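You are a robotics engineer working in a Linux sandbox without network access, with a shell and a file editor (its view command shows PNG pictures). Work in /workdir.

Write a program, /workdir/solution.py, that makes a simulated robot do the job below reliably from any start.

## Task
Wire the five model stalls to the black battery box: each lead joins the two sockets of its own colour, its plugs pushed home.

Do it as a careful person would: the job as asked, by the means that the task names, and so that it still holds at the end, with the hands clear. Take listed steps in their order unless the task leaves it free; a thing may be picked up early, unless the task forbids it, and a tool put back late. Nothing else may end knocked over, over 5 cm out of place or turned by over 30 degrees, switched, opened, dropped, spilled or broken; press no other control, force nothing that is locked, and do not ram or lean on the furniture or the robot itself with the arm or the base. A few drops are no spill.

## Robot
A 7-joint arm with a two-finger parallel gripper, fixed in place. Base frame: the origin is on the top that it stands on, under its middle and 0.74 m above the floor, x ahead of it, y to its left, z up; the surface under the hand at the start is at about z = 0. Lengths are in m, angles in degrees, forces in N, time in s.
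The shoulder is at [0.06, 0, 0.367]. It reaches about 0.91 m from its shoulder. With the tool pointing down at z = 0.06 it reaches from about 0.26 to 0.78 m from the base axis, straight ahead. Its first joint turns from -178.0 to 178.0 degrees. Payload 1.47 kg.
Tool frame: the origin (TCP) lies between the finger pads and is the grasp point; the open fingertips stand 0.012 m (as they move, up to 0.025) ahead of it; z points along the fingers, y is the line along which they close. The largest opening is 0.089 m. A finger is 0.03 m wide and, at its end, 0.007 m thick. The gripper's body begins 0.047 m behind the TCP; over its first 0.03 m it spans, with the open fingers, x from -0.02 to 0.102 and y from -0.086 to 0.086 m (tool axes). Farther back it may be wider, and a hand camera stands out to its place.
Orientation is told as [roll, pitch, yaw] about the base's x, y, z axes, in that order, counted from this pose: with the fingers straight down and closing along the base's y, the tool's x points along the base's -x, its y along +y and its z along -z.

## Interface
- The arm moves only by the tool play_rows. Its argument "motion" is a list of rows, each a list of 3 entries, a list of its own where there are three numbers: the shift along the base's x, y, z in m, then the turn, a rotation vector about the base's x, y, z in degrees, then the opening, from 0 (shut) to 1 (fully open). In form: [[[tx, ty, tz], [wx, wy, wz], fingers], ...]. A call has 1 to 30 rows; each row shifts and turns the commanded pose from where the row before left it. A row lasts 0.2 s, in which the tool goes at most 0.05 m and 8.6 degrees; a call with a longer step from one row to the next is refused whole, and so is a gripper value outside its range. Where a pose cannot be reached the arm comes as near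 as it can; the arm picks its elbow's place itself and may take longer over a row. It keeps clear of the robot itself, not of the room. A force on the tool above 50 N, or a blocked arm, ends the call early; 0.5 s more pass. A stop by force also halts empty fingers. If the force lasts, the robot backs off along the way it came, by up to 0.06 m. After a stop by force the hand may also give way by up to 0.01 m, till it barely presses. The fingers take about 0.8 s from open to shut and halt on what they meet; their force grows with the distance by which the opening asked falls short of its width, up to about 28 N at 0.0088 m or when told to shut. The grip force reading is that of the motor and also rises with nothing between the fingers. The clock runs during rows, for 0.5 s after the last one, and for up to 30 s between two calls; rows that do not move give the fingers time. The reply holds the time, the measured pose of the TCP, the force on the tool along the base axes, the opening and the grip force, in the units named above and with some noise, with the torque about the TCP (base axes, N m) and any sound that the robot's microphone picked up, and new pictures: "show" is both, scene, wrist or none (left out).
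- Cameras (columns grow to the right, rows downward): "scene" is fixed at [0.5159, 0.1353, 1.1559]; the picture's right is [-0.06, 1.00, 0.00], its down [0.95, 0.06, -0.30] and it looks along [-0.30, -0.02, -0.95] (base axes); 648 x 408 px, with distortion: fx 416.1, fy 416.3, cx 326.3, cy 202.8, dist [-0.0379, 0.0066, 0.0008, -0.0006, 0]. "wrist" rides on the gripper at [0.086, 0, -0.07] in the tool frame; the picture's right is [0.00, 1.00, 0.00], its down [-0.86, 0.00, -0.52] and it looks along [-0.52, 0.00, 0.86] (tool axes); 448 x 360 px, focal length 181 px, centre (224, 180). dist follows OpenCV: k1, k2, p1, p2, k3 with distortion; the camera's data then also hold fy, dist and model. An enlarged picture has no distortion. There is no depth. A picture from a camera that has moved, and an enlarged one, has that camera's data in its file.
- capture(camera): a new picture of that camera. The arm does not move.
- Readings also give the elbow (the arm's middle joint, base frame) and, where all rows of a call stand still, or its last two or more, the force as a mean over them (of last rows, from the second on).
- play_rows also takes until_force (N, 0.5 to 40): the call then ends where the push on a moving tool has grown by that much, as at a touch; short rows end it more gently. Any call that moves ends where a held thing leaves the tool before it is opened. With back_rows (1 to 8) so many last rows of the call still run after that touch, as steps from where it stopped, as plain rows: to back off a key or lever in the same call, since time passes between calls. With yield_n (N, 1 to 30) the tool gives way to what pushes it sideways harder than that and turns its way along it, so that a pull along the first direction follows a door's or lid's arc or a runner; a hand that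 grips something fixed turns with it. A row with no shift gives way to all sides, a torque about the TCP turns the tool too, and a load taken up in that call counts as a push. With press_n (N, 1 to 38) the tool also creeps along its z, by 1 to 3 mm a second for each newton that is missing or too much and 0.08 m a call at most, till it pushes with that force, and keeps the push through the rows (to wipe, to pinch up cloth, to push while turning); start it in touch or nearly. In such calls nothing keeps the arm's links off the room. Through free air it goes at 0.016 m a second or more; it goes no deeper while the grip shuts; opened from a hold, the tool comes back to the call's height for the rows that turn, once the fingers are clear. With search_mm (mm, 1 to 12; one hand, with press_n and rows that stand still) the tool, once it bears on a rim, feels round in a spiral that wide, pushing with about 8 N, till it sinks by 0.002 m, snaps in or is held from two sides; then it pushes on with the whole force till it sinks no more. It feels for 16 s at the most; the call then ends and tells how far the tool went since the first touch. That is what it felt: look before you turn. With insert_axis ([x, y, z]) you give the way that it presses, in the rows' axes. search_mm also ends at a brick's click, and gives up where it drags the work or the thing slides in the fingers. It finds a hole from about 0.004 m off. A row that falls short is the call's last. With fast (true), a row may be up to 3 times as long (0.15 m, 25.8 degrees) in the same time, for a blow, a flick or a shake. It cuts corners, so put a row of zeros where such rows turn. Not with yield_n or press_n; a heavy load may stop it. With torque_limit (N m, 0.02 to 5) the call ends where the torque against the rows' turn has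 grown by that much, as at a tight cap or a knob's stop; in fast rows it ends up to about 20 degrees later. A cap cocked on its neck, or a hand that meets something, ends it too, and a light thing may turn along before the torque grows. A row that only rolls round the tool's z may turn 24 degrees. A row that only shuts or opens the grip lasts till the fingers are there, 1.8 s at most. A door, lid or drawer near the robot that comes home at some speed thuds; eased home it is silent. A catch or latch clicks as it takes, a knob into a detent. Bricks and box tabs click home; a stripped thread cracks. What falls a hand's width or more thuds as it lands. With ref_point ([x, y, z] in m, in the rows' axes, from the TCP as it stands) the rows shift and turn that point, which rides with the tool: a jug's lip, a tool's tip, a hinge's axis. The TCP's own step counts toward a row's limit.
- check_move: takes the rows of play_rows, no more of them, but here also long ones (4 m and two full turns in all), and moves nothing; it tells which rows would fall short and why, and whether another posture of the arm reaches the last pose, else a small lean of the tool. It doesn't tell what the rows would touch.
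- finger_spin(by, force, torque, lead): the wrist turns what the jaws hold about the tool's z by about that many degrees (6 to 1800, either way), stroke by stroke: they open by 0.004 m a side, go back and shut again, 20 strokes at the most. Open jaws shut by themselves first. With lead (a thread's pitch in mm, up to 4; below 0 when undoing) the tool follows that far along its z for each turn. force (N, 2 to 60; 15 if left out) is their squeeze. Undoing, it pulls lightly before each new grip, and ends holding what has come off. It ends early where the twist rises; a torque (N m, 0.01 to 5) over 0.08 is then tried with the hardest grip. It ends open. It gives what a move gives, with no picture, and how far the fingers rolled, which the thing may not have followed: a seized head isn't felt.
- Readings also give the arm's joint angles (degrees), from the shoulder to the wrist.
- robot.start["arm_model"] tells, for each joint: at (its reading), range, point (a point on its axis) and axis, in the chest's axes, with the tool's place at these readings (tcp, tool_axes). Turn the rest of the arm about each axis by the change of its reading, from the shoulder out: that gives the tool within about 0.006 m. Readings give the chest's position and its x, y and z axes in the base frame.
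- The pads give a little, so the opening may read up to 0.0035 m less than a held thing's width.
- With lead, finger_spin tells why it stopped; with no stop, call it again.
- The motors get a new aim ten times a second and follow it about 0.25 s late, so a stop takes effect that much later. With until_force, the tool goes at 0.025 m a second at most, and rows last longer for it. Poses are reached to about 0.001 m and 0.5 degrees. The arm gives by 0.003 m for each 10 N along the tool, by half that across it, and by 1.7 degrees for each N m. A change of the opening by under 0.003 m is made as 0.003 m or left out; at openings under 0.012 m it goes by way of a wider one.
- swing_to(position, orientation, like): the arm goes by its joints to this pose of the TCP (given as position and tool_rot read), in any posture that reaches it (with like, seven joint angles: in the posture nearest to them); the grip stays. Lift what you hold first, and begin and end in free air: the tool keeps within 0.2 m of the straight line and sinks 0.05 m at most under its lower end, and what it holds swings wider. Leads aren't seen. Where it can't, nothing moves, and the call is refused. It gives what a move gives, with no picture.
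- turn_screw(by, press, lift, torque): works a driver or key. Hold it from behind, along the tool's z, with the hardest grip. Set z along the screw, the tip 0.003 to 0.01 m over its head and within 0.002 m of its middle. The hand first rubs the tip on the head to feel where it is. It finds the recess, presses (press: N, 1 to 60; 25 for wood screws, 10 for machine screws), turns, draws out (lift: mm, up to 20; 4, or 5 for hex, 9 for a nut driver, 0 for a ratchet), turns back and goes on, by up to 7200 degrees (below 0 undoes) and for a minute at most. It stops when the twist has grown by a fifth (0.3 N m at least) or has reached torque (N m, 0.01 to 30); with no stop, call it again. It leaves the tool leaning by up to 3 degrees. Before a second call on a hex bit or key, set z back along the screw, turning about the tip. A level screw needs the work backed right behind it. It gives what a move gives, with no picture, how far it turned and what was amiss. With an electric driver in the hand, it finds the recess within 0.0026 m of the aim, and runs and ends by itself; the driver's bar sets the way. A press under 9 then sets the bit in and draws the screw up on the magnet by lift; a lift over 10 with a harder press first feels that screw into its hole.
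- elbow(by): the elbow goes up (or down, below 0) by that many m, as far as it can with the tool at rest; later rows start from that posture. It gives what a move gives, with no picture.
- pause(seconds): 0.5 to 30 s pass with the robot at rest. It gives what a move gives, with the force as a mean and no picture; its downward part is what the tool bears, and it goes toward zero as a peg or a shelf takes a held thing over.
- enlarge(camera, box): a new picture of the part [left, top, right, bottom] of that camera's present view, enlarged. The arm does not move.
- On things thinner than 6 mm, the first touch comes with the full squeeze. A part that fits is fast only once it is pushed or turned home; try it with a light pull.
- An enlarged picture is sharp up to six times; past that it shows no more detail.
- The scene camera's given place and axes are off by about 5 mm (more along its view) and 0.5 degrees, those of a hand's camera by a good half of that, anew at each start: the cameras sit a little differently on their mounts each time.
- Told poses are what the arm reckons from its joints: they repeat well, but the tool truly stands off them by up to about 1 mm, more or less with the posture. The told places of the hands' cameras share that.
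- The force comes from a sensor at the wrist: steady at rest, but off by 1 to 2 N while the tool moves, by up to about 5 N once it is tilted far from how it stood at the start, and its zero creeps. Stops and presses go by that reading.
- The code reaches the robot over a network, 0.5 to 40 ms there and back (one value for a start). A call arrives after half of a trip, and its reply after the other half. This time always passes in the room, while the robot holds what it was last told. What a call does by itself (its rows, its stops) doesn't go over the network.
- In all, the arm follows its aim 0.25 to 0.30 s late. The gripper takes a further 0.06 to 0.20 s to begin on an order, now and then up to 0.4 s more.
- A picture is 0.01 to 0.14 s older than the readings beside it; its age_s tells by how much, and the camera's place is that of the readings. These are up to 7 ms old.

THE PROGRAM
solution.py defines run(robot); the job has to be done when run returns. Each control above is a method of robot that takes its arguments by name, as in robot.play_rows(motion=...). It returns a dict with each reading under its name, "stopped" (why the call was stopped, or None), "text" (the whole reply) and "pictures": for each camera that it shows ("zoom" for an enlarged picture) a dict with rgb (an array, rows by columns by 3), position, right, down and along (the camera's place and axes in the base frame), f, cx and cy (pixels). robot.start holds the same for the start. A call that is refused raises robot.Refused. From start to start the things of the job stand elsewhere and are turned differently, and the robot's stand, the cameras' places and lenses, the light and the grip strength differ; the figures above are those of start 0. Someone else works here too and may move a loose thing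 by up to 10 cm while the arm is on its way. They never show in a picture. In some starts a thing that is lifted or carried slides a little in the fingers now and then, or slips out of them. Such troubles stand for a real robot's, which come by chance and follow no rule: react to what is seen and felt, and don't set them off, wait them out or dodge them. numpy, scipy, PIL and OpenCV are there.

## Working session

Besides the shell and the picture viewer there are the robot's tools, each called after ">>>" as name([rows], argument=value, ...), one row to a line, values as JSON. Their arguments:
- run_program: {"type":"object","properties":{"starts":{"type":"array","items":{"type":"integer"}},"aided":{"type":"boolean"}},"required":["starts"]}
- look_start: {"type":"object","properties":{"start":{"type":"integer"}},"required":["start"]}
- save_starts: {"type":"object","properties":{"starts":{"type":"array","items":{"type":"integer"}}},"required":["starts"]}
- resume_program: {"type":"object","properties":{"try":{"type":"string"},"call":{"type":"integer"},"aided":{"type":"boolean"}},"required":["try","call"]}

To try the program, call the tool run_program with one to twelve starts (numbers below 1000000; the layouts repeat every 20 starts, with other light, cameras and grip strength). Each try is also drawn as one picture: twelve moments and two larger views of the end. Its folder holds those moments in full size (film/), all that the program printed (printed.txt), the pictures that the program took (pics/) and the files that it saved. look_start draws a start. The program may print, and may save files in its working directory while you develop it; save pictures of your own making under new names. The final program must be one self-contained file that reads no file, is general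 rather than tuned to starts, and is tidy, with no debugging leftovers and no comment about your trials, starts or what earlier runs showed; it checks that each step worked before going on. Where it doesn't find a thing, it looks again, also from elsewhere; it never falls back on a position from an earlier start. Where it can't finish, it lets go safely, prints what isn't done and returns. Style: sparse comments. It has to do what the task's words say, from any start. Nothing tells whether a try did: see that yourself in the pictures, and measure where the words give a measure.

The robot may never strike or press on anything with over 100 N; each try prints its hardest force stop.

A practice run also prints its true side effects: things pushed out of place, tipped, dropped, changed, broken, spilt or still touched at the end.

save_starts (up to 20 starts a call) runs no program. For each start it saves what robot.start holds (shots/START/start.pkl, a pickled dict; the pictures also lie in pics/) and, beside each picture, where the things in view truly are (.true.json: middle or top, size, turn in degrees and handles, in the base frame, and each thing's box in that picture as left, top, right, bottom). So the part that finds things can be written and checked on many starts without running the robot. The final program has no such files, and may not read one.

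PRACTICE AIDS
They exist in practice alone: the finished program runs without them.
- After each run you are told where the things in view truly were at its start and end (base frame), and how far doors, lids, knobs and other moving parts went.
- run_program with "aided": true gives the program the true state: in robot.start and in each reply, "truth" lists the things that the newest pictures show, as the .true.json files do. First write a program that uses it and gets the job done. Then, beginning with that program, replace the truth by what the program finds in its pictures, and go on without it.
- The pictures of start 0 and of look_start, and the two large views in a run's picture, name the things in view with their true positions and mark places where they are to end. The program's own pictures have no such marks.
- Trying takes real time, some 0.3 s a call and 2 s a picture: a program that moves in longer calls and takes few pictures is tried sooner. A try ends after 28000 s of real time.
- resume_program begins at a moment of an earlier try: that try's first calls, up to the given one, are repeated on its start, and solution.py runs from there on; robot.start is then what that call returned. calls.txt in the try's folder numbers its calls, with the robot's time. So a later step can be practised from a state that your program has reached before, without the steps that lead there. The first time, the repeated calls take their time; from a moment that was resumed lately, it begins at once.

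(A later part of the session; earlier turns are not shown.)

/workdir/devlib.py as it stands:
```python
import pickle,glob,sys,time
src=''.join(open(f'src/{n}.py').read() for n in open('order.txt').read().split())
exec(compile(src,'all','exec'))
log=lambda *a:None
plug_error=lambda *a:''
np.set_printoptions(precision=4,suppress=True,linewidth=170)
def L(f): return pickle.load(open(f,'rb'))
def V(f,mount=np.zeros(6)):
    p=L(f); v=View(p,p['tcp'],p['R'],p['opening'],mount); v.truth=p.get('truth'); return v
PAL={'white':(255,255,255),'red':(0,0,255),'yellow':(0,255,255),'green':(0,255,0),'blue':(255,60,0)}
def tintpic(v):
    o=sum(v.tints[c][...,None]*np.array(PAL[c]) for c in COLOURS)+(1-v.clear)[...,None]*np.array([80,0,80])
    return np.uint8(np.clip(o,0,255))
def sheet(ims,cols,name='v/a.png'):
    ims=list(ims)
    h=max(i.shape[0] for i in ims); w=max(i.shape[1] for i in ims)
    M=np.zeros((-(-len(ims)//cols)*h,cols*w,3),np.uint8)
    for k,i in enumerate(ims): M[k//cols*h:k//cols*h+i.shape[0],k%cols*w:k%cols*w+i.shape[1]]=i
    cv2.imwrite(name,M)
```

```bash
cd /workdir && cat src/dev.py cb.py cb2.py smoke.py ed.py lg.py cl.py sh.py
```

```text
import pickle, time
np.set_printoptions(precision=4, suppress=True, linewidth=220, legacy='1.25') if np.__version__ >= '2' else np.set_printoptions(precision=4, suppress=True, linewidth=220)
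TRUTH = {'now': [], 'n': 0, 'call': 0}
def log(*a):
    with open('log.txt', 'a') as f:
        print(*a, file=f)
def true_plugs(colour):
    out = []
    for t in TRUTH['now']:
        if t['name'] == colour + ' plug':
            tilt = np.radians(t['tilt']); ax = -np.cos(tilt) * UP + np.sin(tilt) * heading(t['yaw'] - 90.0)
            out.append((np.array(t['centre']) + 0.001 * ax, ax))
    return out
def plug_error(colour, p):
    T = true_plugs(colour)
    if not T: return ''
    c, ax = min(T, key=lambda t: np.linalg.norm(t[0] - p.centre))
    return f'err{((p.centre - c) * 1000).round(1)}mm {np.degrees(np.arccos(np.clip(abs(ax @ p.axis), -1, 1))):.0f}deg'
def model_error(pose):
    for t in TRUTH['now']:
        if t['name'].startswith('model'):
            return f"merr{((pose[:2] - t['centre'][:2]) * 1000).round(1)} {np.degrees(pose[2]) - t['yaw'] - 90:.1f} at {t['centre'][:2]}"
    return ''
def log_hold(job, colour, prior, near, ns, far, fs):
    a = job.arm; h = job.hold; f = lambda h: f"({h.centre[0]*1000:.1f},{h.centre[1]*1000:.1f},{h.centre[2]*1000:.1f},{h.angle:.0f})"
    T = [t for t in TRUTH['now'] if t['name'] == colour + ' plug']; tr = ''
    side, lean = side_and_lean(a.axes)
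    if T:
        t = min(T, key=lambda t: np.linalg.norm(np.array(t['centre']) - a.tcp))
        ang = min([t['tilt'] - lean, -t['tilt'] - lean], key=lambda x: abs(x - h.angle))
        c = (np.array(t['centre']) - a.tcp) @ a.axes + 0.001 * pin_axis(ang)
        d = (h.centre + TIP * pin_axis(h.angle) - c - TIP * pin_axis(ang)) * 1000
        tr = f"true{f(Hold(c, ang))} tiperr {np.hypot(d[0], d[2]):.1f} da {h.angle - ang:.0f}"
    log('  HELD', f(h), 'far' if h is far else 'near' if h is near else 'prior', f'{ns:.2f} {fs:.2f}', tr, 'prior', f(prior), 'near', f(near), 'far', f(far), 'lean', round(lean), 'side', round(side), 'pic', TRUTH['n'] - 1)
def seat_truth(job, colour, k):
    a = job.arm
    view = job.view(a.tcp + a.axes @ job.hold.centre, 3.3)
    h, s = fit_hold(view, job.hold, 0.006, 6, False)
    est = (a.tcp + a.axes @ h.centre)[2] - job.holes()[k][2] - 0.013
    d = [np.array(t['centre']) - job.holes()[k] for t in TRUTH['now'] if t['name'] == colour + ' plug']
    d = min(d, key=lambda x: np.linalg.norm(x[:2])) if d else None
    return f"vis {est * 1000:.1f}/{s:.2f} true " + ('?' if d is None else f"{(d[2] - 0.014) * 1000:.0f}" if np.linalg.norm(d[:2]) < 0.005 else 'OUT') + f" pic {TRUTH['n'] - 1}"
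def final_log(job):
    T = [t for t in TRUTH['now'] if t['name'].endswith(' plug')]
    out = []
    for c in COLOURS:
        for k in job.sockets[c]:
            h = job.holes()[k]; d = [np.array(t['centre']) - h for t in T if t['name'].startswith(c)]
            d = min(d, key=lambda x: np.linalg.norm(x[:2])) if d else None
            out.append(f"{c}{k}:" + ('?' if d is None else f"{(d[2] - 0.014) * 1000:.0f}" if np.linalg.norm(d[:2]) < 0.005 else 'OUT'))
    log('FINAL', *out, 'cpu', round(time.process_time()))
class Spy:
    def __init__(self, robot):
        self.r = robot; self.start = self.last = robot.start; self.Refused = robot.Refused
    def __getattr__(self, name):
        def call(**kw):
            TRUTH['call'] += 1
            try:
                d = getattr(self.r, name)(**kw)
            except self.Refused as e:
                log('  #', TRUTH['call'], name, 'REFUSED', str(e)[:200]); raise
            if name == 'check_move':
                if d.get('would fall short'): log('  # check', str(d.get('would fall short'))[:200])
            elif name in ('capture', 'enlarge'):
                pic = dict(list(d['pictures'].values())[0]); TRUTH['now'] = d.get('truth') or []
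                e = self.last; pic.update(tcp=np.array(e['position']), R=Rotation.from_euler('xyz', e['tool_rot'], degrees=True).as_matrix() @ TOOL_DOWN, opening=e['opening'], truth=d.get('truth'))
                pickle.dump(pic, open(f"v{TRUTH['n']:03d}.pkl", 'wb')); log('  # pic', TRUTH['n']); TRUTH['n'] += 1
            else:
                self.last = d
                opts = {k: v for k, v in kw.items() if k in ('until_force', 'press_n')}
                log('  #', TRUTH['call'], name[:5], opts or '', d['time'], d['position'], np.round(d['joint angles']).astype(int), d['opening'], d['ft_force'], 'g', d.get('finger_force'), d.get('heard') or '', (d['stopped'] or '')[:90])
            return d
        return call
def FORCE_SHIFT(job, colour):
    return False
exec(open('ov.py').read().split("\nif __"+"name__")[0])
def dataset(runs):
    for r in runs:
        txt=open(f'runs/{r}/log.txt').read(); x=np.array(re.search(r'calibrate \d+ \[(.*?)\]',txt,re.S).group(1).split(),float)
        cast=cast_of([V(f'runs/{r}/v{k:03d}.pkl',x[:6]) for k in range(4)],x[6:])
        for b,B in enumerate(txt.split('=====')[1:]):
            k=min(map(int,re.findall(r'\d+',B.split(']')[0]))); last=hold=None
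            for l in B.splitlines():
                m=re.match(r'  # pic (\d+)',l)
                if m: last=int(m.group(1))
                if l.startswith('  HELD'): h=np.array(re.search(r'\((.*?)\)',l).group(1).split(','),float); hold=Hold(h[:3]/1000,h[3])
                if l.startswith('  odd'):
                    v=V(f'runs/{r}/v{last:03d}.pkl',x[:6]); v.set_cast(cast); hole=placed(HOLES[k],x[6:]); f=find_hole(v,hole,k<5,.004)
                    if f is None:
                        tip=v.tcp+v.tool@(hold.centre+TIP*pin_axis(hold.angle)); f=np.r_[(.5*(tip+hole))[:2],hole[2]]
                    del v.tints; v.truth=None
                    yield dict(name=f'{r[9:]}/{b}/{last}',v=v,hole=f,hold=hold,odd=float(l.split()[1]))
if __name__=='__main__':
    D=list(dataset([d[5:] for d in sorted(glob.glob('runs/035_*'))+sorted(glob.glob('runs/024_*'))]))
    for d in D: d['v']=d['v'].__dict__; d['hold']=tuple(d['hold'])
    pickle.dump(D,open('cords.pkl','wb')); print(len(D))
exec(open('ov.py').read().split("\nif __"+"name__")[0])
def cord_fit(view, hole, hold):
    free = view.clear.copy()
    pin = corners((0.013, TIP), (-0.0025, 0.0025), (-0.0025, 0.0025))
    frame = np.array([pin_axis(hold.angle), [0, 1, 0], pin_axis(hold.angle + 90)])
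    for part in (BODY, pin):
        outline = view.project(view.tcp + (hold.centre + part @ frame) @ view.tool.T)
        cv2.fillConvexPoly(free, cv2.convexHull(np.int32(outline)), 0.0)
    free, maps, height = cv2.erode(free, np.ones((9, 9))), cv2.dilate(edge_maps(view.rgb), np.ones((2, 2))), len(free)
    toward, offset, level, bend = (a.reshape(-1, 1, 1) for a in np.meshgrid(
        np.arange(0.0, 360.0, 6.0), np.arange(0, 0.0086, 0.0004), (0.0017, 0.005, 0.008), (-24, -12, 0, 12, 24)))
    along = np.linspace(-0.015, 0.015, 16)[:, None]
    points = hole + level * UP + (offset + bend * along ** 2) * heading(toward[..., 0]) + along * heading(toward[..., 0] + 90)
    pixels = view.project(points)
    normal = bearing(np.gradient(pixels, axis=1)) + 90
    reach = view.f * 0.00165 * heading(normal)[..., :2] / view.depth(points)[..., None]
    sides, seen = [], 1.0
    for edge in np.float32([pixels - reach, pixels + reach]):
        rows = np.clip(edge[..., 1], 0, height - 1) + height * np.float32(np.round(normal / 22.5) % 8)
        sides.append(cv2.remap(maps, edge[..., 0], rows, cv2.INTER_LINEAR))
        seen = seen * cv2.remap(free, edge[..., 0], edge[..., 1], cv2.INTER_LINEAR)
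    scores = (seen * np.clip(np.minimum(*sides), 0, 0.7)).sum(1) / (seen.sum(1) + 2) - 6 * level.ravel()
    k = scores.argmax()
    return scores[k], toward.flat[k], offset.flat[k], level.flat[k], pixels[k]
def one(d):
    v=View.__new__(View); v.__dict__=d['v']; s,a,o,h,px=cord_fit(v,d['hole'],Hold(*d['hold']))
    im=v.rgb[...,::-1].copy(); c=np.int32(v.project(d['hole']))
    for p in px: cv2.circle(im,tuple(np.int32(p)),1,(255,0,255),-1)
    im=np.pad(im,((200,200),(200,200),(0,0)))[c[1]+130:c[1]+280,c[0]+110:c[0]+290].copy()
    cv2.putText(im,f"{s:.2f} d{o*1000:.0f} h{h*1000:.0f} o{d['odd']:.1f}",(2,12),0,.45,(255,0,255),1); cv2.putText(im,d['name'],(2,146),0,.45,(255,0,255),1)
    return s,im
if __name__=='__main__':
    from multiprocessing import Pool
    D=L('cords.pkl'); t=time.time(); R=sorted(Pool(2).map(one,D),key=lambda r:-r[0]); print(time.time()-t,np.round([r[0] for r in R[::10]],2))
    sheet([r[1] for r in R[:90]],10); sheet([r[1] for r in R[90:180]],10,'v/b.png')
TIME_LIMIT = 300
def FORCE_SHIFT(job, colour):
    return job.anchor(colour) is not None and job.shifts[colour] == 0
import sys
def sub(f,*pairs):
    s=open(f'src/{f}.py').read()
    for a,b in zip(pairs[::2],pairs[1::2]):
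        assert s.count(a)==1,(s.count(a),a[:70]); s=s.replace(a,b)
    open(f'src/{f}.py','w').write(s)
def between(f,a,b,new):
    s=open(f'src/{f}.py').read(); assert s.count(a)==1,(s.count(a),a); i=s.index(a); k=s.index(b,i+1) if b else len(s)
    open(f'src/{f}.py','w').write(s[:i]+new+s[k:])
import sys,re
r=sys.argv[1]; want=sys.argv[2:] 
blocks=open(f'runs/{r}/log.txt').read().split('=====')[1:]
for n,b in enumerate(blocks):
    if want and str(n) not in want: continue
    L=b.splitlines(); out=[f'{n}:'+L[0].strip()]
    for l in L[1:]:
        w=l.split(); num=lambda s:[float(x) for x in re.findall(r'-?\d+\.?\d*(?:e-?\d+)?',s)]
        if want:
            if not l.startswith(('grasp','ways','inspect')) and not l.startswith('  # pic'): print(re.sub(r'\s+',' ',l).replace("{'until_force': ",'u').replace('stopped in row','STOP').replace('the force on the tool changed by as much as was ask','')[:175])
            continue
        if l.startswith('PLAN'): x=num(l); out.append(f'at({x[0]:.2f},{x[1]:.2f},{x[2]:.3f})a{x[3]:.0f}')
        elif l.startswith('SIGHT'): out.append('s'+w[w.index('slope')+1]+'/'+w[w.index('slope')+2])
        elif l.startswith('touch'): x=re.search(r'\] (0\.\d+) \[',L[L.index(l)+1]); out.append('o%.0f'%(1000*float(x.group(1))) if x and abs(float(x.group(1))-.012)>.0007 else '')
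        elif l.startswith('  HELD'):
            x=num(l); s=f'h{x[3]:.0f}'+{'far':'F','near':'','prior':'P'}[w[2]]
            if 'tiperr' in w:
                e,da=float(w[w.index('tiperr')+1]),float(w[w.index('da')+1])
                if e>2 or abs(da)>4: s+=f'[e{e:.0f},{da:+.0f}]'
            out.append(s)
        elif l.startswith('PIVOT'): out.append('PIV%.0f'%num(l)[0]+'!'*('True' in l))
        elif l.startswith('track'):
            m=re.search(r'merr\[(.*?)\]',l); e=max(map(abs,num(m.group(1)))) if m else 0
            if e>2: out.append(f'merr{e:.0f}')
        elif l.startswith('press'):
            P=re.findall(r'(-?\d+)@(-?[\d.]+)',l); out.append(f'p{P[0][1]}>{P[-1][1]}@{max(int(a) for a,_ in P)}'+'s'*('snap' in l))
        elif l.startswith('SEARCH'): x=num(l); out.append(f'S({x[0]:.0f},{x[1]:.0f},{x[2]:.0f})')
        elif l.startswith('push'): x=num(l); out.append(f'p{x[0]:.0f}:{x[3]:.1f}'+'s'*('snap' in l))
        elif l.startswith('DEPTH'): out.append(f'=>{w[1][0]}{w[3]}T{w[5]}')
        elif l.startswith(('STUCK','HOOKED','LOST','CRASH','FINAL','NOTE')): out.append('!'+' '.join(w[1:] if l.startswith(('STUCK','NOTE')) else w).replace('the ','')[:200 if l.startswith('FINAL') else 50])
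        elif 'play_' in l and 'stopped in row' in l and 'as much as' not in l and 'press_n' not in l: out.append('#'+w[1]+'HARD')
    print(' '.join(out))
import sys,re,pickle,cv2,numpy as np
ims=[]
for a in sys.argv[1:]:
    r,b=a.split(':'); B=open(f'runs/{r}/log.txt').read().split('=====')[int(b)+1].splitlines()
    P=[]; last=None
    for l in B:
        m=re.match(r'  # pic (\d+)',l)
        if m: last=int(m.group(1))
        if l.startswith('  odd'): P.append((last,l.split()[1]))
    P=P[-4:]; P+=[(last,'end')]; P=[(P[0][0]-2,'hover')]+P
    P+=[None]*(6-len(P))
    for p in P:
        if p is None: ims.append(np.zeros((240,300,3),np.uint8)); continue
        im=pickle.load(open(f'runs/{r}/v{p[0]:03d}.pkl','rb'))['rgb'][...,::-1]
        im=cv2.resize(im,(300,240),interpolation=cv2.INTER_AREA) if p[1] in('hover',) else im[:240,74:374].copy()
        cv2.putText(im,f'{r[9:]}/{p[0]} {p[1]}',(4,16),0,.5,(255,0,255),2); ims.append(im)
cv2.imwrite('v/a.png',np.vstack([np.hstack(ims[k:k+6]) for k in range(0,len(ims),6)]))
import sys,pickle,cv2,numpy as np
r=sys.argv[1]; ims=[]
for k in sys.argv[2:]:
    im=pickle.load(open(f'runs/{r}/v{int(k):03d}.pkl','rb'))['rgb'][...,::-1].copy()
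    cv2.putText(im,k,(4,18),0,.6,(0,255,255),2); ims.append(im)
cols=3 if len(ims)>4 else 2
h,w=ims[0].shape[:2]; M=np.zeros((-(-len(ims)//cols)*h,cols*w,3),np.uint8)
for k,i in enumerate(ims): M[k//cols*h:k//cols*h+h,k%cols*w:k%cols*w+w]=cv2.resize(i,(w,h))
cv2.imwrite('v/a.png',M)
```

```bash
cd /workdir && sed -i 's|np.round(normal / 22.5) % 8|np.round((normal - 90) / 22.5) % 8|' cb2.py && time python3 cb2.py && cat ov.py | head -40
```

```text
19.26297163963318 [0.54 0.49 0.45 0.43 0.4  0.39 0.36 0.35 0.34 0.33 0.32 0.31 0.3  0.3  0.28 0.27 0.25 0.24 0.23 0.22 0.21 0.2  0.19 0.18 0.17 0.16 0.15 0.14 0.13 0.12 0.11 0.09]
exec(open('devlib.py').read())
import re
def mount_of(r):
    l=[x for x in open(f'runs/{r}/log.txt') if x.startswith('calibrate')][0]
    return np.array([float(x) for x in re.search(r'\[(.*?)\]',l).group(1).split()])[:6]
def tplugs(v,c=None):
    out=[]
    for t in v.truth or []:
        if t['name'].endswith(' plug') and (c is None or t['name'].startswith(c)):
            tilt=np.radians(t['tilt']); ax=-np.cos(tilt)*UP+np.sin(tilt)*heading(t['yaw']-90.)
            out.append(Plug(np.array(t['centre'])+.001*ax,ax,1))
    return out
def draw(im,v,p,col,k=1):
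    for part in (BODY,RELIEF):
        px=(v.project(p.centre+part@plug_frame(p.axis))+.5)*k-.5
        cv2.polylines(im,[cv2.convexHull(np.int32(np.clip(px,-3000,3000)*16))],True,col,1,cv2.LINE_AA,4)
if __name__=='__main__':
    r=sys.argv[1]; ims=[]
    for n in sys.argv[2:]:
        v=V(f'runs/{r}/v{int(n):03d}.pkl',mount_of(r))
        for im in (v.rgb[...,::-1],tintpic(v)):
            im=cv2.resize(im[70:290,114:334],None,fx=2,fy=2,interpolation=cv2.INTER_CUBIC); v2=V(f'runs/{r}/v{int(n):03d}.pkl',mount_of(r)); v2.centre=v2.centre-[114,70]
            for p in tplugs(v): draw(im,v2,p,(255,0,255),2)
            ims.append(im)
    sheet(ims,4)
real	0m20.688s
user	0m34.185s
sys	0m4.699s
```

View /workdir/v/a.png

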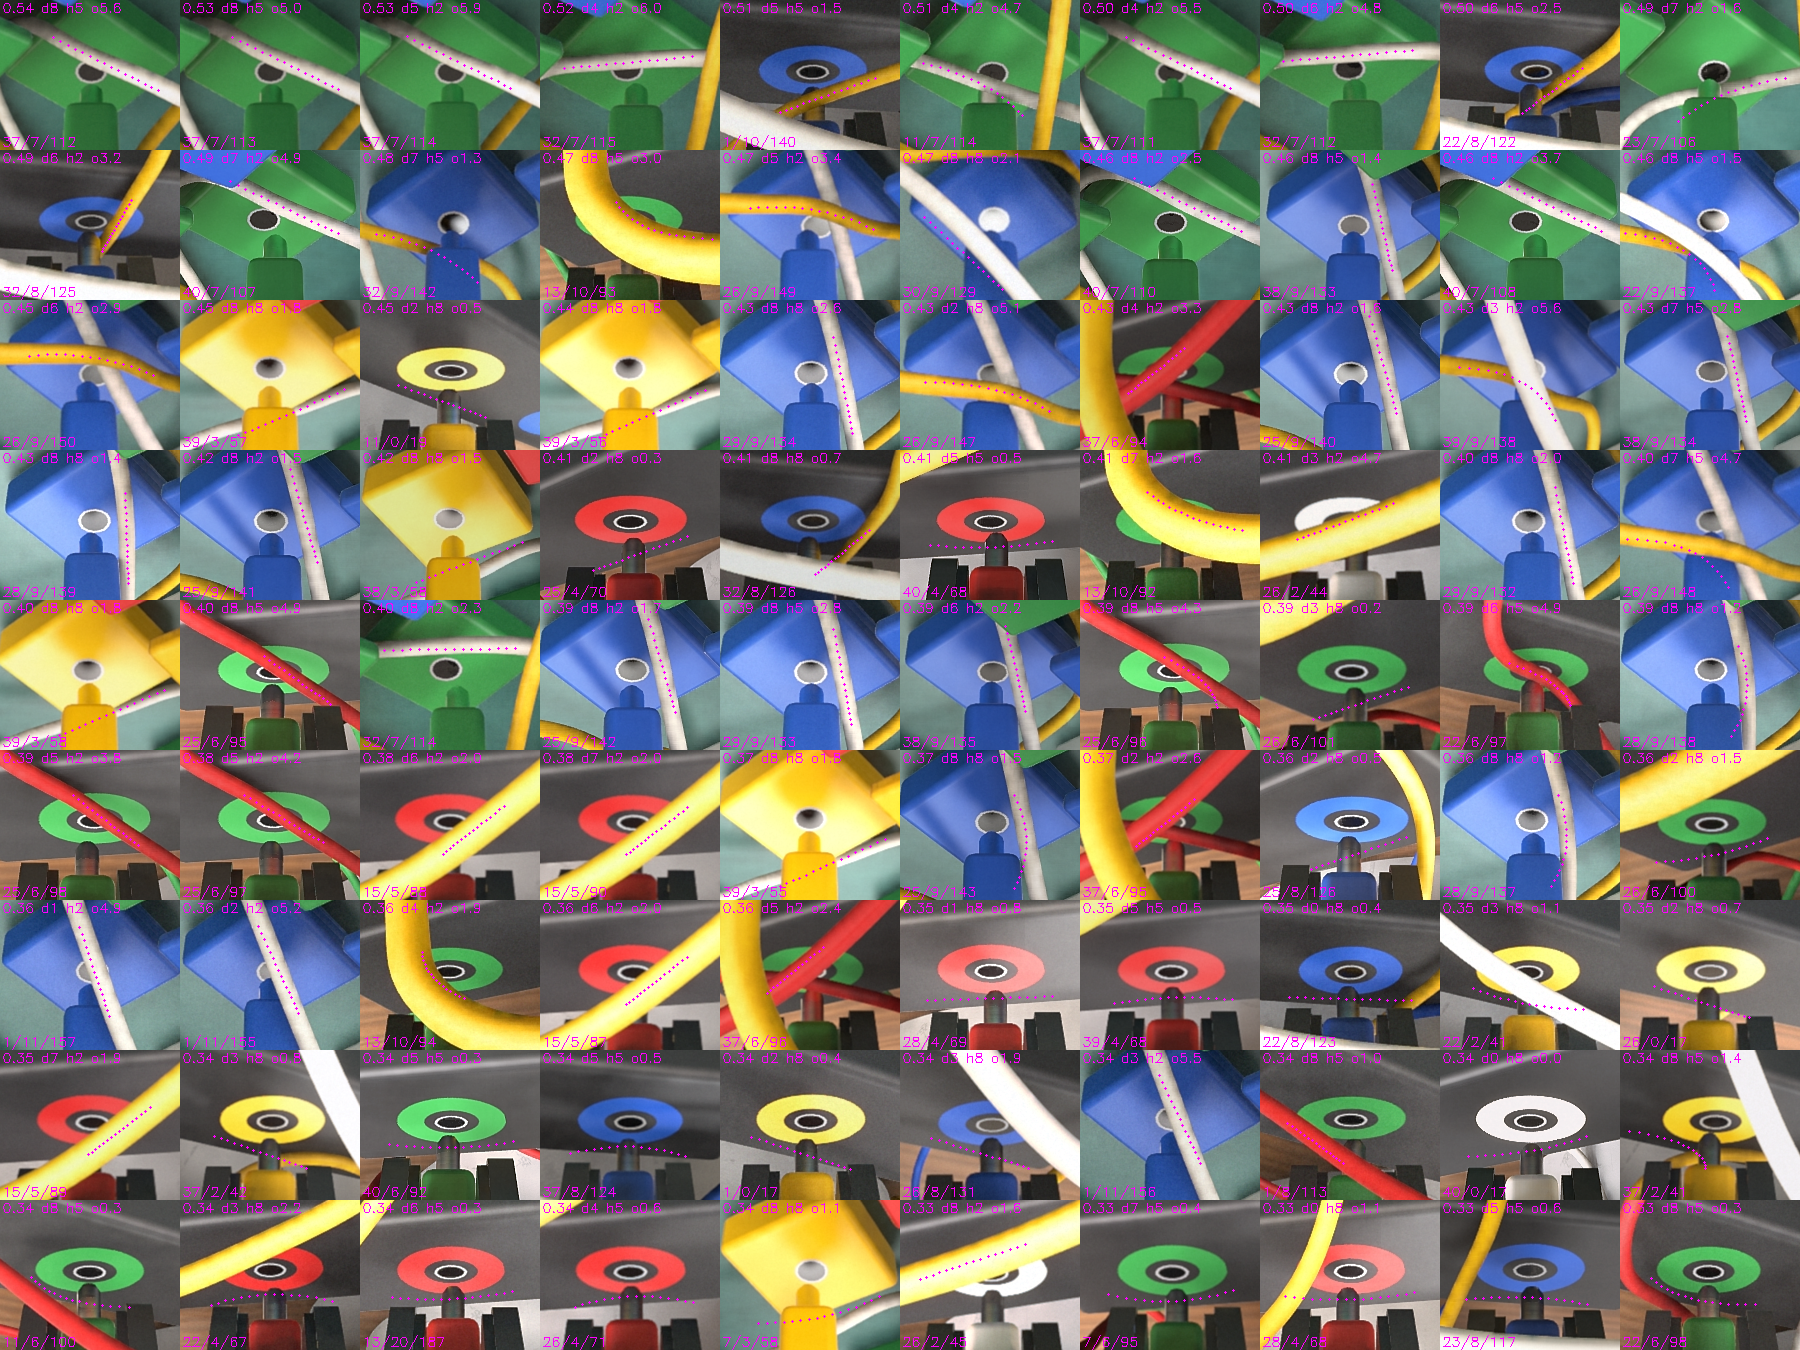

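```bash
cd /workdir; ls runs | tail -15; ls runs/035_start22 | grep -v pkl; ls runs/035_start22/film runs/035_start22/pics | head -30
```

```text
033_start11
034_start14
034_start16
035_start22
035_start23
035_start25
035_start26
035_start28
035_start29
035_start30
035_start32
035_start37
035_start38
035_start39
035_start40
calls.txt
film
film.png
log.txt
pics
printed.txt
solution.py
runs/035_start22/film:
00_0s.png
01_46s.png
02_81s.png
03_119s.png
04_167s.png
05_234s.png
06_362s.png
07_495s.png
08_646s.png
09_755s.png
10_890s.png
11_1002s.png

runs/035_start22/pics:
000_scene.json
000_scene.png
000_wrist.json
000_wrist.png
002_wrist.json
002_wrist.png
004_wrist.json
004_wrist.png
007_wrist.json
007_wrist.png
009_wrist.json
009_wrist.png
012_zoom.json
012_zoom.png
016_zoom.json
```

```bash
cd /workdir && grep -h "^DEPTH" runs/035_*/log.txt | awk '{print $2,$4,$6}' | tr '\n' ';'; echo; cat devlib.py
```

```text
True 0.6/0.39 1;True 1.2/0.42 1;True 0.1/0.42 1;True 0.9/0.51 1;True -0.1/0.36 1;True -2.3/0.40 1;True -1.2/0.39 -0;True 0.6/0.41 0;True 0.1/0.38 1;True 0.3/0.38 0;True 0.3/0.46 1;True 1.1/0.49 0;True 0.6/0.41 -0;True 1.4/0.37 1;True -0.6/0.45 -0;True 0.9/0.46 0;True -0.3/0.42 -0;True -0.3/0.47 0;True -1.7/0.30 -0;True 0.8/0.48 0;True 0.5/0.37 -0;True -1.2/0.32 1;True -0.1/0.41 -0;True 0.7/0.48 0;True 0.6/0.40 -0;True 0.4/0.44 0;True -0.5/0.34 -0;True -1.3/0.37 0;True 0.6/0.43 -0;True 0.0/0.47 0;True 1.1/0.47 1;True 1.8/0.48 1;True 1.7/0.42 1;True 2.0/0.36 1;True 0.9/0.35 1;True -0.5/0.37 1;True 0.4/0.35 1;True 0.7/0.50 0;True 0.4/0.29 -0;True -2.9/0.43 0;True 0.8/0.39 1;True 1.1/0.35 1;True 0.6/0.44 -0;True 0.9/0.49 0;True 0.9/0.38 -0;True 0.1/0.46 0;True -0.5/0.42 -0;True 0.8/0.43 1;True -1.1/0.38 -0;True 0.2/0.41 0;True 0.5/0.38 -0;True -0.0/0.33 0;True 0.4/0.42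 -0;True 0.4/0.44 0;True 0.3/0.43 -0;True 0.2/0.37 1;True 0.1/0.43 -0;True 0.8/0.47 0;True -0.4/0.42 -0;True 0.9/0.46 0;True 0.8/0.40 -0;True 0.7/0.45 0;True 0.3/0.35 -0;True 0.1/0.47 1;True 0.8/0.35 -0;True 1.1/0.41 1;True -0.2/0.36 -0;True 0.0/0.47 0;True -2.5/0.43 -0;True -1.8/0.29 0;True -0.2/0.46 -0;True 1.0/0.44 0;True 1.2/0.37 1;True 0.8/0.39 0;True -0.7/0.41 -0;True 0.8/0.43 1;True 0.0/0.46 1;True -2.8/0.37 1;True -0.3/0.33 1;True -0.2/0.46 0;True 1.9/0.43 1;True -1.3/0.36 1;True 0.5/0.47 -0;True 0.3/0.46 0;True 0.6/0.38 -0;True 0.5/0.41 1;True 0.6/0.34 1;True 0.7/0.40 0;True 0.2/0.38 -0;True 0.4/0.43 0;True -1.1/0.42 -0;True 0.9/0.33 1;True 0.0/0.43 -0;True 0.1/0.48 0;True -0.3/0.42 -0;True 0.7/0.49 1;True 0.2/0.35 1;True -0.2/0.39 0;True -3.4/0.36 -0;True 0.2/0.41 0;True 1.1/0.47 1;True 1.8/0.38 1;True -1.0/0.43 -0;True 1.3/0.47 1;True -0.1/0.36 -0;True 1.0/0.45 1;True -0.8/0.36 -0;True 1.1/0.34 1;True -0.5/0.28 -0;True -0.3/0.35 1;True 0.9/0.41 1;True 1.2/0.40 0;True 0.1/0.41 -0;True 1.5/0.49 1;True 0.9/0.41 -0;True 0.6/0.51 1;True 0.3/0.43 -0;True 0.8/0.35 0;True -0.2/0.34 -0;True 0.7/0.48 1;
import pickle,glob,sys,time
src=''.join(open(f'src/{n}.py').read() for n in open('order.txt').read().split())
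exec(compile(src,'all','exec'))
log=lambda *a:None
plug_error=lambda *a:''
np.set_printoptions(precision=4,suppress=True,linewidth=170)
def L(f): return pickle.load(open(f,'rb'))
def V(f,mount=np.zeros(6)):
    p=L(f); v=View(p,p['tcp'],p['R'],p['opening'],mount); v.truth=p.get('truth'); return v
PAL={'white':(255,255,255),'red':(0,0,255),'yellow':(0,255,255),'green':(0,255,0),'blue':(255,60,0)}
def tintpic(v):
    o=sum(v.tints[c][...,None]*np.array(PAL[c]) for c in COLOURS)+(1-v.clear)[...,None]*np.array([80,0,80])
    return np.uint8(np.clip(o,0,255))
def sheet(ims,cols,name='v/a.png'):
    ims=list(ims)
    h=max(i.shape[0] for i in ims); w=max(i.shape[1] for i in ims)
    M=np.zeros((-(-len(ims)//cols)*h,cols*w,3),np.uint8)
    for k,i in enumerate(ims): M[k//cols*h:k//cols*h+i.shape[0],k%cols*w:k%cols*w+i.shape[1]]=i
    cv2.imwrite(name,M)
```

```bash
cd /workdir && cat tr.py; python3 tr.py 035_start39 'blue plug' | tail -22; python3 lg.py 035_start39 9 | tail -42
```

```text
import sys,pickle,glob,numpy as np
r,name=sys.argv[1],sys.argv[2]
last=None
for f in sorted(glob.glob(f'runs/{r}/v*.pkl')):
    t=pickle.load(open(f,'rb')).get('truth') or []
    cur=[(np.round(x['centre'],4).tolist(),x.get('tilt'),x.get('yaw')) for x in t if x['name']==name]
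    if cur and cur!=last: print(f[-7:-4],cur); last=cur
000 [([0.163, 0.358, 0.02], 90, -90.0), ([0.163, 0.316, 0.02], 90, -90.0)]
117 [([0.274, -0.307, 0.02], 90, 40.0), ([0.206, -0.154, 0.131], 1, 100.0)]
119 [([0.274, -0.307, 0.02], 90, -130.0), ([0.206, -0.155, 0.07], 0, 100.0)]
120 [([0.274, -0.307, 0.02], 90, -133.0), ([0.205, -0.154, 0.056], 1, 100.0)]
126 [([0.274, -0.307, 0.02], 90, -128.0), ([0.205, -0.154, 0.056], 1, 100.0)]
127 [([0.317, -0.114, 0.2], 90, 91.0), ([0.205, -0.154, 0.056], 0, 101.0)]
128 [([0.317, -0.114, 0.199], 90, 97.0), ([0.205, -0.154, 0.056], 0, 101.0)]
129 [([0.29, -0.113, 0.117], 50, 0.0), ([0.205, -0.154, 0.056], 0, 101.0)]
131 [([0.308, -0.114, 0.126], 4, 0.0), ([0.205, -0.154, 0.056], 0, 101.0)]
132 [([0.286, -0.114, 0.117], 0, 50.0), ([0.205, -0.154, 0.056], 0, 101.0)]
135 [([0.286, -0.114, 0.056], 0, 50.0), ([0.205, -0.154, 0.056], 0, 101.0)]
136 [([0.284, -0.114, 0.056], 0, 50.0), ([0.205, -0.154, 0.056], 0, 101.0)]
137 [([0.284, -0.114, 0.057], 1, 50.0), ([0.205, -0.154, 0.056], 0, 101.0)]
138 [([0.284, -0.114, 0.056], 1, 50.0), ([0.205, -0.154, 0.056], 0, 101.0)]
139 [([0.284, -0.114, 0.043], 4, 50.0), ([0.205, -0.154, 0.056], 0, 101.0)]
140 [([0.284, -0.114, 0.045], 3, 50.0), ([0.205, -0.154, 0.056], 0, 101.0)]
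 # 751 play_ 1017.7 [0.2817, -0.1182, 0.0782] [ -6 4 -18 165 -43 20 -33] 0.0121 [-2.0, -1.1, 17.5] g 27.9 
 # 752 play_ 1018.5 [0.2817, -0.1182, 0.078] [ -6 4 -18 165 -43 20 -32] 0.0121 [-2.4, -0.8, 19.0] g 27.7 
 # 753 play_ 1019.2 [0.281, -0.1177, 0.0755] [ -6 5 -18 165 -44 19 -32] 0.0121 [-1.0, 0.2, 16.9] g 27.5 
 # 754 play_ 1020.0 [0.2809, -0.1177, 0.0755] [ -6 5 -18 165 -45 19 -31] 0.0121 [-1.6, 0.1, 22.3] g 28.2 
 # 755 play_ 1020.8 [0.2808, -0.1176, 0.0755] [ -6 5 -18 165 -45 19 -31] 0.0121 [-2.4, 0.1, 25.9] g 28.3 
press [ 0.9 -0.4] 8@-7.8 11@-7.8 14@-8.1 18@-8.7 19@-8.9 17@-11.4 22@-11.4 26@-11.4 
 # 756 play_ 1021.6 [0.2812, -0.1178, 0.0767] [ -6 5 -18 165 -43 20 -33] 0.0121 [-0.8, 1.0, 3.4] g 28.0 
 # 757 play_ 1022.6 [0.2812, -0.118, 0.0757] [ -6 5 -18 165 -43 20 -33] 0.016 [-0.3, 0.0, 0.2] g 0.0 
 # 758 play_ 1023.4 [0.2813, -0.118, 0.0791] [ -6 4 -18 165 -42 21 -34] 0.016 [0.2, -0.2, -0.3] g 0.0 
 # 759 play_ 1024.6 [0.2812, -0.118, 0.079] [ -6 4 -18 165 -42 21 -34] 0.0121 [0.1, -0.3, -0.2] g 28.1 
NOTE regrip 28.1 0.0121
 # 760 play_ 1025.3 [0.2813, -0.118, 0.079] [ -6 4 -18 165 -42 21 -34] 0.0121 [-1.5, -0.2, 7.3] g 28.4 
 # 761 play_ 1026.1 [0.2813, -0.1182, 0.0789] [ -7 4 -18 165 -42 20 -34] 0.0121 [-1.6, 1.4, 10.3] g 27.8 
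 # 762 play_ 1026.9 [0.2809, -0.1179, 0.0785] [ -6 4 -18 165 -43 20 -33] 0.0121 [-0.7, -1.0, 10.7] g 28.1 
 # 763 play_ 1027.7 [0.2808, -0.1178, 0.0775] [ -6 4 -18 165 -44 20 -32] 0.0121 [-1.8, -1.0, 12.9] g 28.0 
 # 764 play_ 1028.5 [0.2808, -0.1178, 0.0775] [ -6 4 -18 165 -43 20 -32] 0.0121 [-3.1, -1.3, 19.5] g 27.8 
 # 765 play_ 1029.3 [0.2807, -0.118, 0.0774] [ -7 4 -18 165 -43 20 -33] 0.0121 [-3.2, 0.3, 22.8] g 27.9 
 # 766 play_ 1030.1 [0.2796, -0.1184, 0.0762] [ -7 5 -18 166 -44 19 -32] 0.0121 [-3.6, 0.1, 25.6] g 27.8 
 # 767 play_ 1030.8 [0.2794, -0.1184, 0.0759] [ -7 5 -18 166 -44 19 -32] 0.0121 [-4.2, -0.5, 28.8] g 28.0 
 # 768 play_ 1031.6 [0.2794, -0.1183, 0.0754] [ -7 5 -19 166 -45 19 -31] 0.0121 [-3.6, -1.3, 31.8] g 28.0 
press [ 0.2 -0.4] 8@-7.9 10@-8.0 11@-8.4 13@-9.4 20@-9.4 23@-9.5 26@-10.7 29@-11.0 32@-11.5 
 # 769 play_ 1032.4 [0.2797, -0.1185, 0.0762] [ -7 5 -18 165 -43 20 -33] 0.0121 [-1.5, 1.4, 2.7] g 27.7 
 # 770 play_ 1033.4 [0.2798, -0.1185, 0.0762] [ -7 5 -18 165 -43 20 -33] 0.0148 [-0.1, 0.1, 0.2] g 0.0 
 # 771 play_ 1034.2 [0.2795, -0.1185, 0.0789] [ -7 4 -18 165 -43 21 -33] 0.0148 [-0.1, -0.3, -0.1] g 0.0 
 # 772 play_ 1035.2 [0.2794, -0.1184, 0.0789] [ -7 4 -18 165 -43 21 -33] 0.0121 [-0.2, -0.1, 0.0] g 27.2 
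NOTE regrip 27.2 0.0121
 # 773 play_ 1035.9 [0.2794, -0.1184, 0.0789] [ -7 4 -18 165 -43 21 -33] 0.0121 [-1.2, -0.2, 3.5] g 28.2 
 # 774 play_ 1036.7 [0.2795, -0.1185, 0.0789] [ -7 4 -18 165 -42 21 -34] 0.0121 [-2.9, -0.2, 10.8] g 28.2 
 # 775 play_ 1037.5 [0.2795, -0.1187, 0.0788] [ -7 4 -18 166 -43 20 -33] 0.0121 [-1.4, 0.3, 13.0] g 27.3 
 # 776 play_ 1038.3 [0.2797, -0.1184, 0.0773] [ -7 4 -18 166 -44 20 -32] 0.0121 [-1.9, -0.8, 15.0] g 28.3 snap 
 # 777 play_ 1039.1 [0.2794, -0.1183, 0.077] [ -7 4 -18 166 -44 20 -32] 0.0121 [-1.3, -0.3, 17.4] g 28.5 
 # 778 play_ 1039.8 [0.2794, -0.1184, 0.077] [ -7 4 -18 166 -44 20 -32] 0.0121 [-2.4, -0.3, 22.3] g 28.1 
press [-1.6 -0.8] 4@-8.0 11@-8.0 13@-8.1 15@-9.6 18@-9.9 22@-9.9 snap
DEPTH True vis -0.3/0.35 true 1 pic 139
 # 780 play_ 1041.8 [0.2793, -0.1184, 0.0787] [ -7 4 -18 166 -44 20 -32] 0.02 [-0.2, 0.3, 0.1] g 0.0 
 # 781 play_ u3.5} 1045.2 [0.2883, -0.1034, 0.1379] [ -3 -13 -15 166 -30 37 -41] 0.02 [-0.1, -0.2, 0.0] g 0.1 
 # 783 play_ u3.5} 1050.4 [0.2875, -0.1029, 0.2502] [ 0 -34 -12 160 -23 65 -48] 0.02 [-0.3, -0.6, -0.2] g 0.1 
 # 784 swing 1053.1 [0.3752, -0.1203, 0.2688] [ -26 -12 -2 139 12 66 -143] 0.02 [-0.6, 0.2, -0.5] g 0.0 
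 # 785 play_ 1054.2 [0.2996, -0.1477, 0.2692] [ -30 -22 -8 147 6 68 -150] 0.0887 [-0.5, 0.0, -0.5] g 0.0 
 # 787 play_ 1056.7 [0.4489, -0.0942, 0.2689] [ -20 -2 0 128 14 65 -137] 0.0887 [-0.4, 0.0, -0.5] g 0.1 
FINAL white3:1 white5:1 red2:-0 red9:1 yellow1:-0 yellow8:1 green4:-0 green7:1 blue0:-0 blue6:3 cpu 49
9:blue [6] 892.8
```

```bash
cd /workdir && cat > top.py <<'E'
import sys,glob,cv2,numpy as np
ims=[]
for r in sorted(glob.glob(f'runs/{sys.argv[1]}_*')):
    im=cv2.imread(r+'/film.png'); print(r,im.shape, len(glob.glob(r+'/film/*')))
E
python3 top.py 035 | head -3; python3 -c "
import cv2;print(cv2.imread('/workdir/runs/035_start22/film/11_1002s.png').shape)"; ls runs/035_start22/pics | grep scene
```

```text
runs/035_start22 (1000, 1280, 3) 12
runs/035_start23 (1000, 1280, 3) 12
runs/035_start25 (1000, 1280, 3) 12
(400, 640, 3)
000_scene.json
000_scene.png
```

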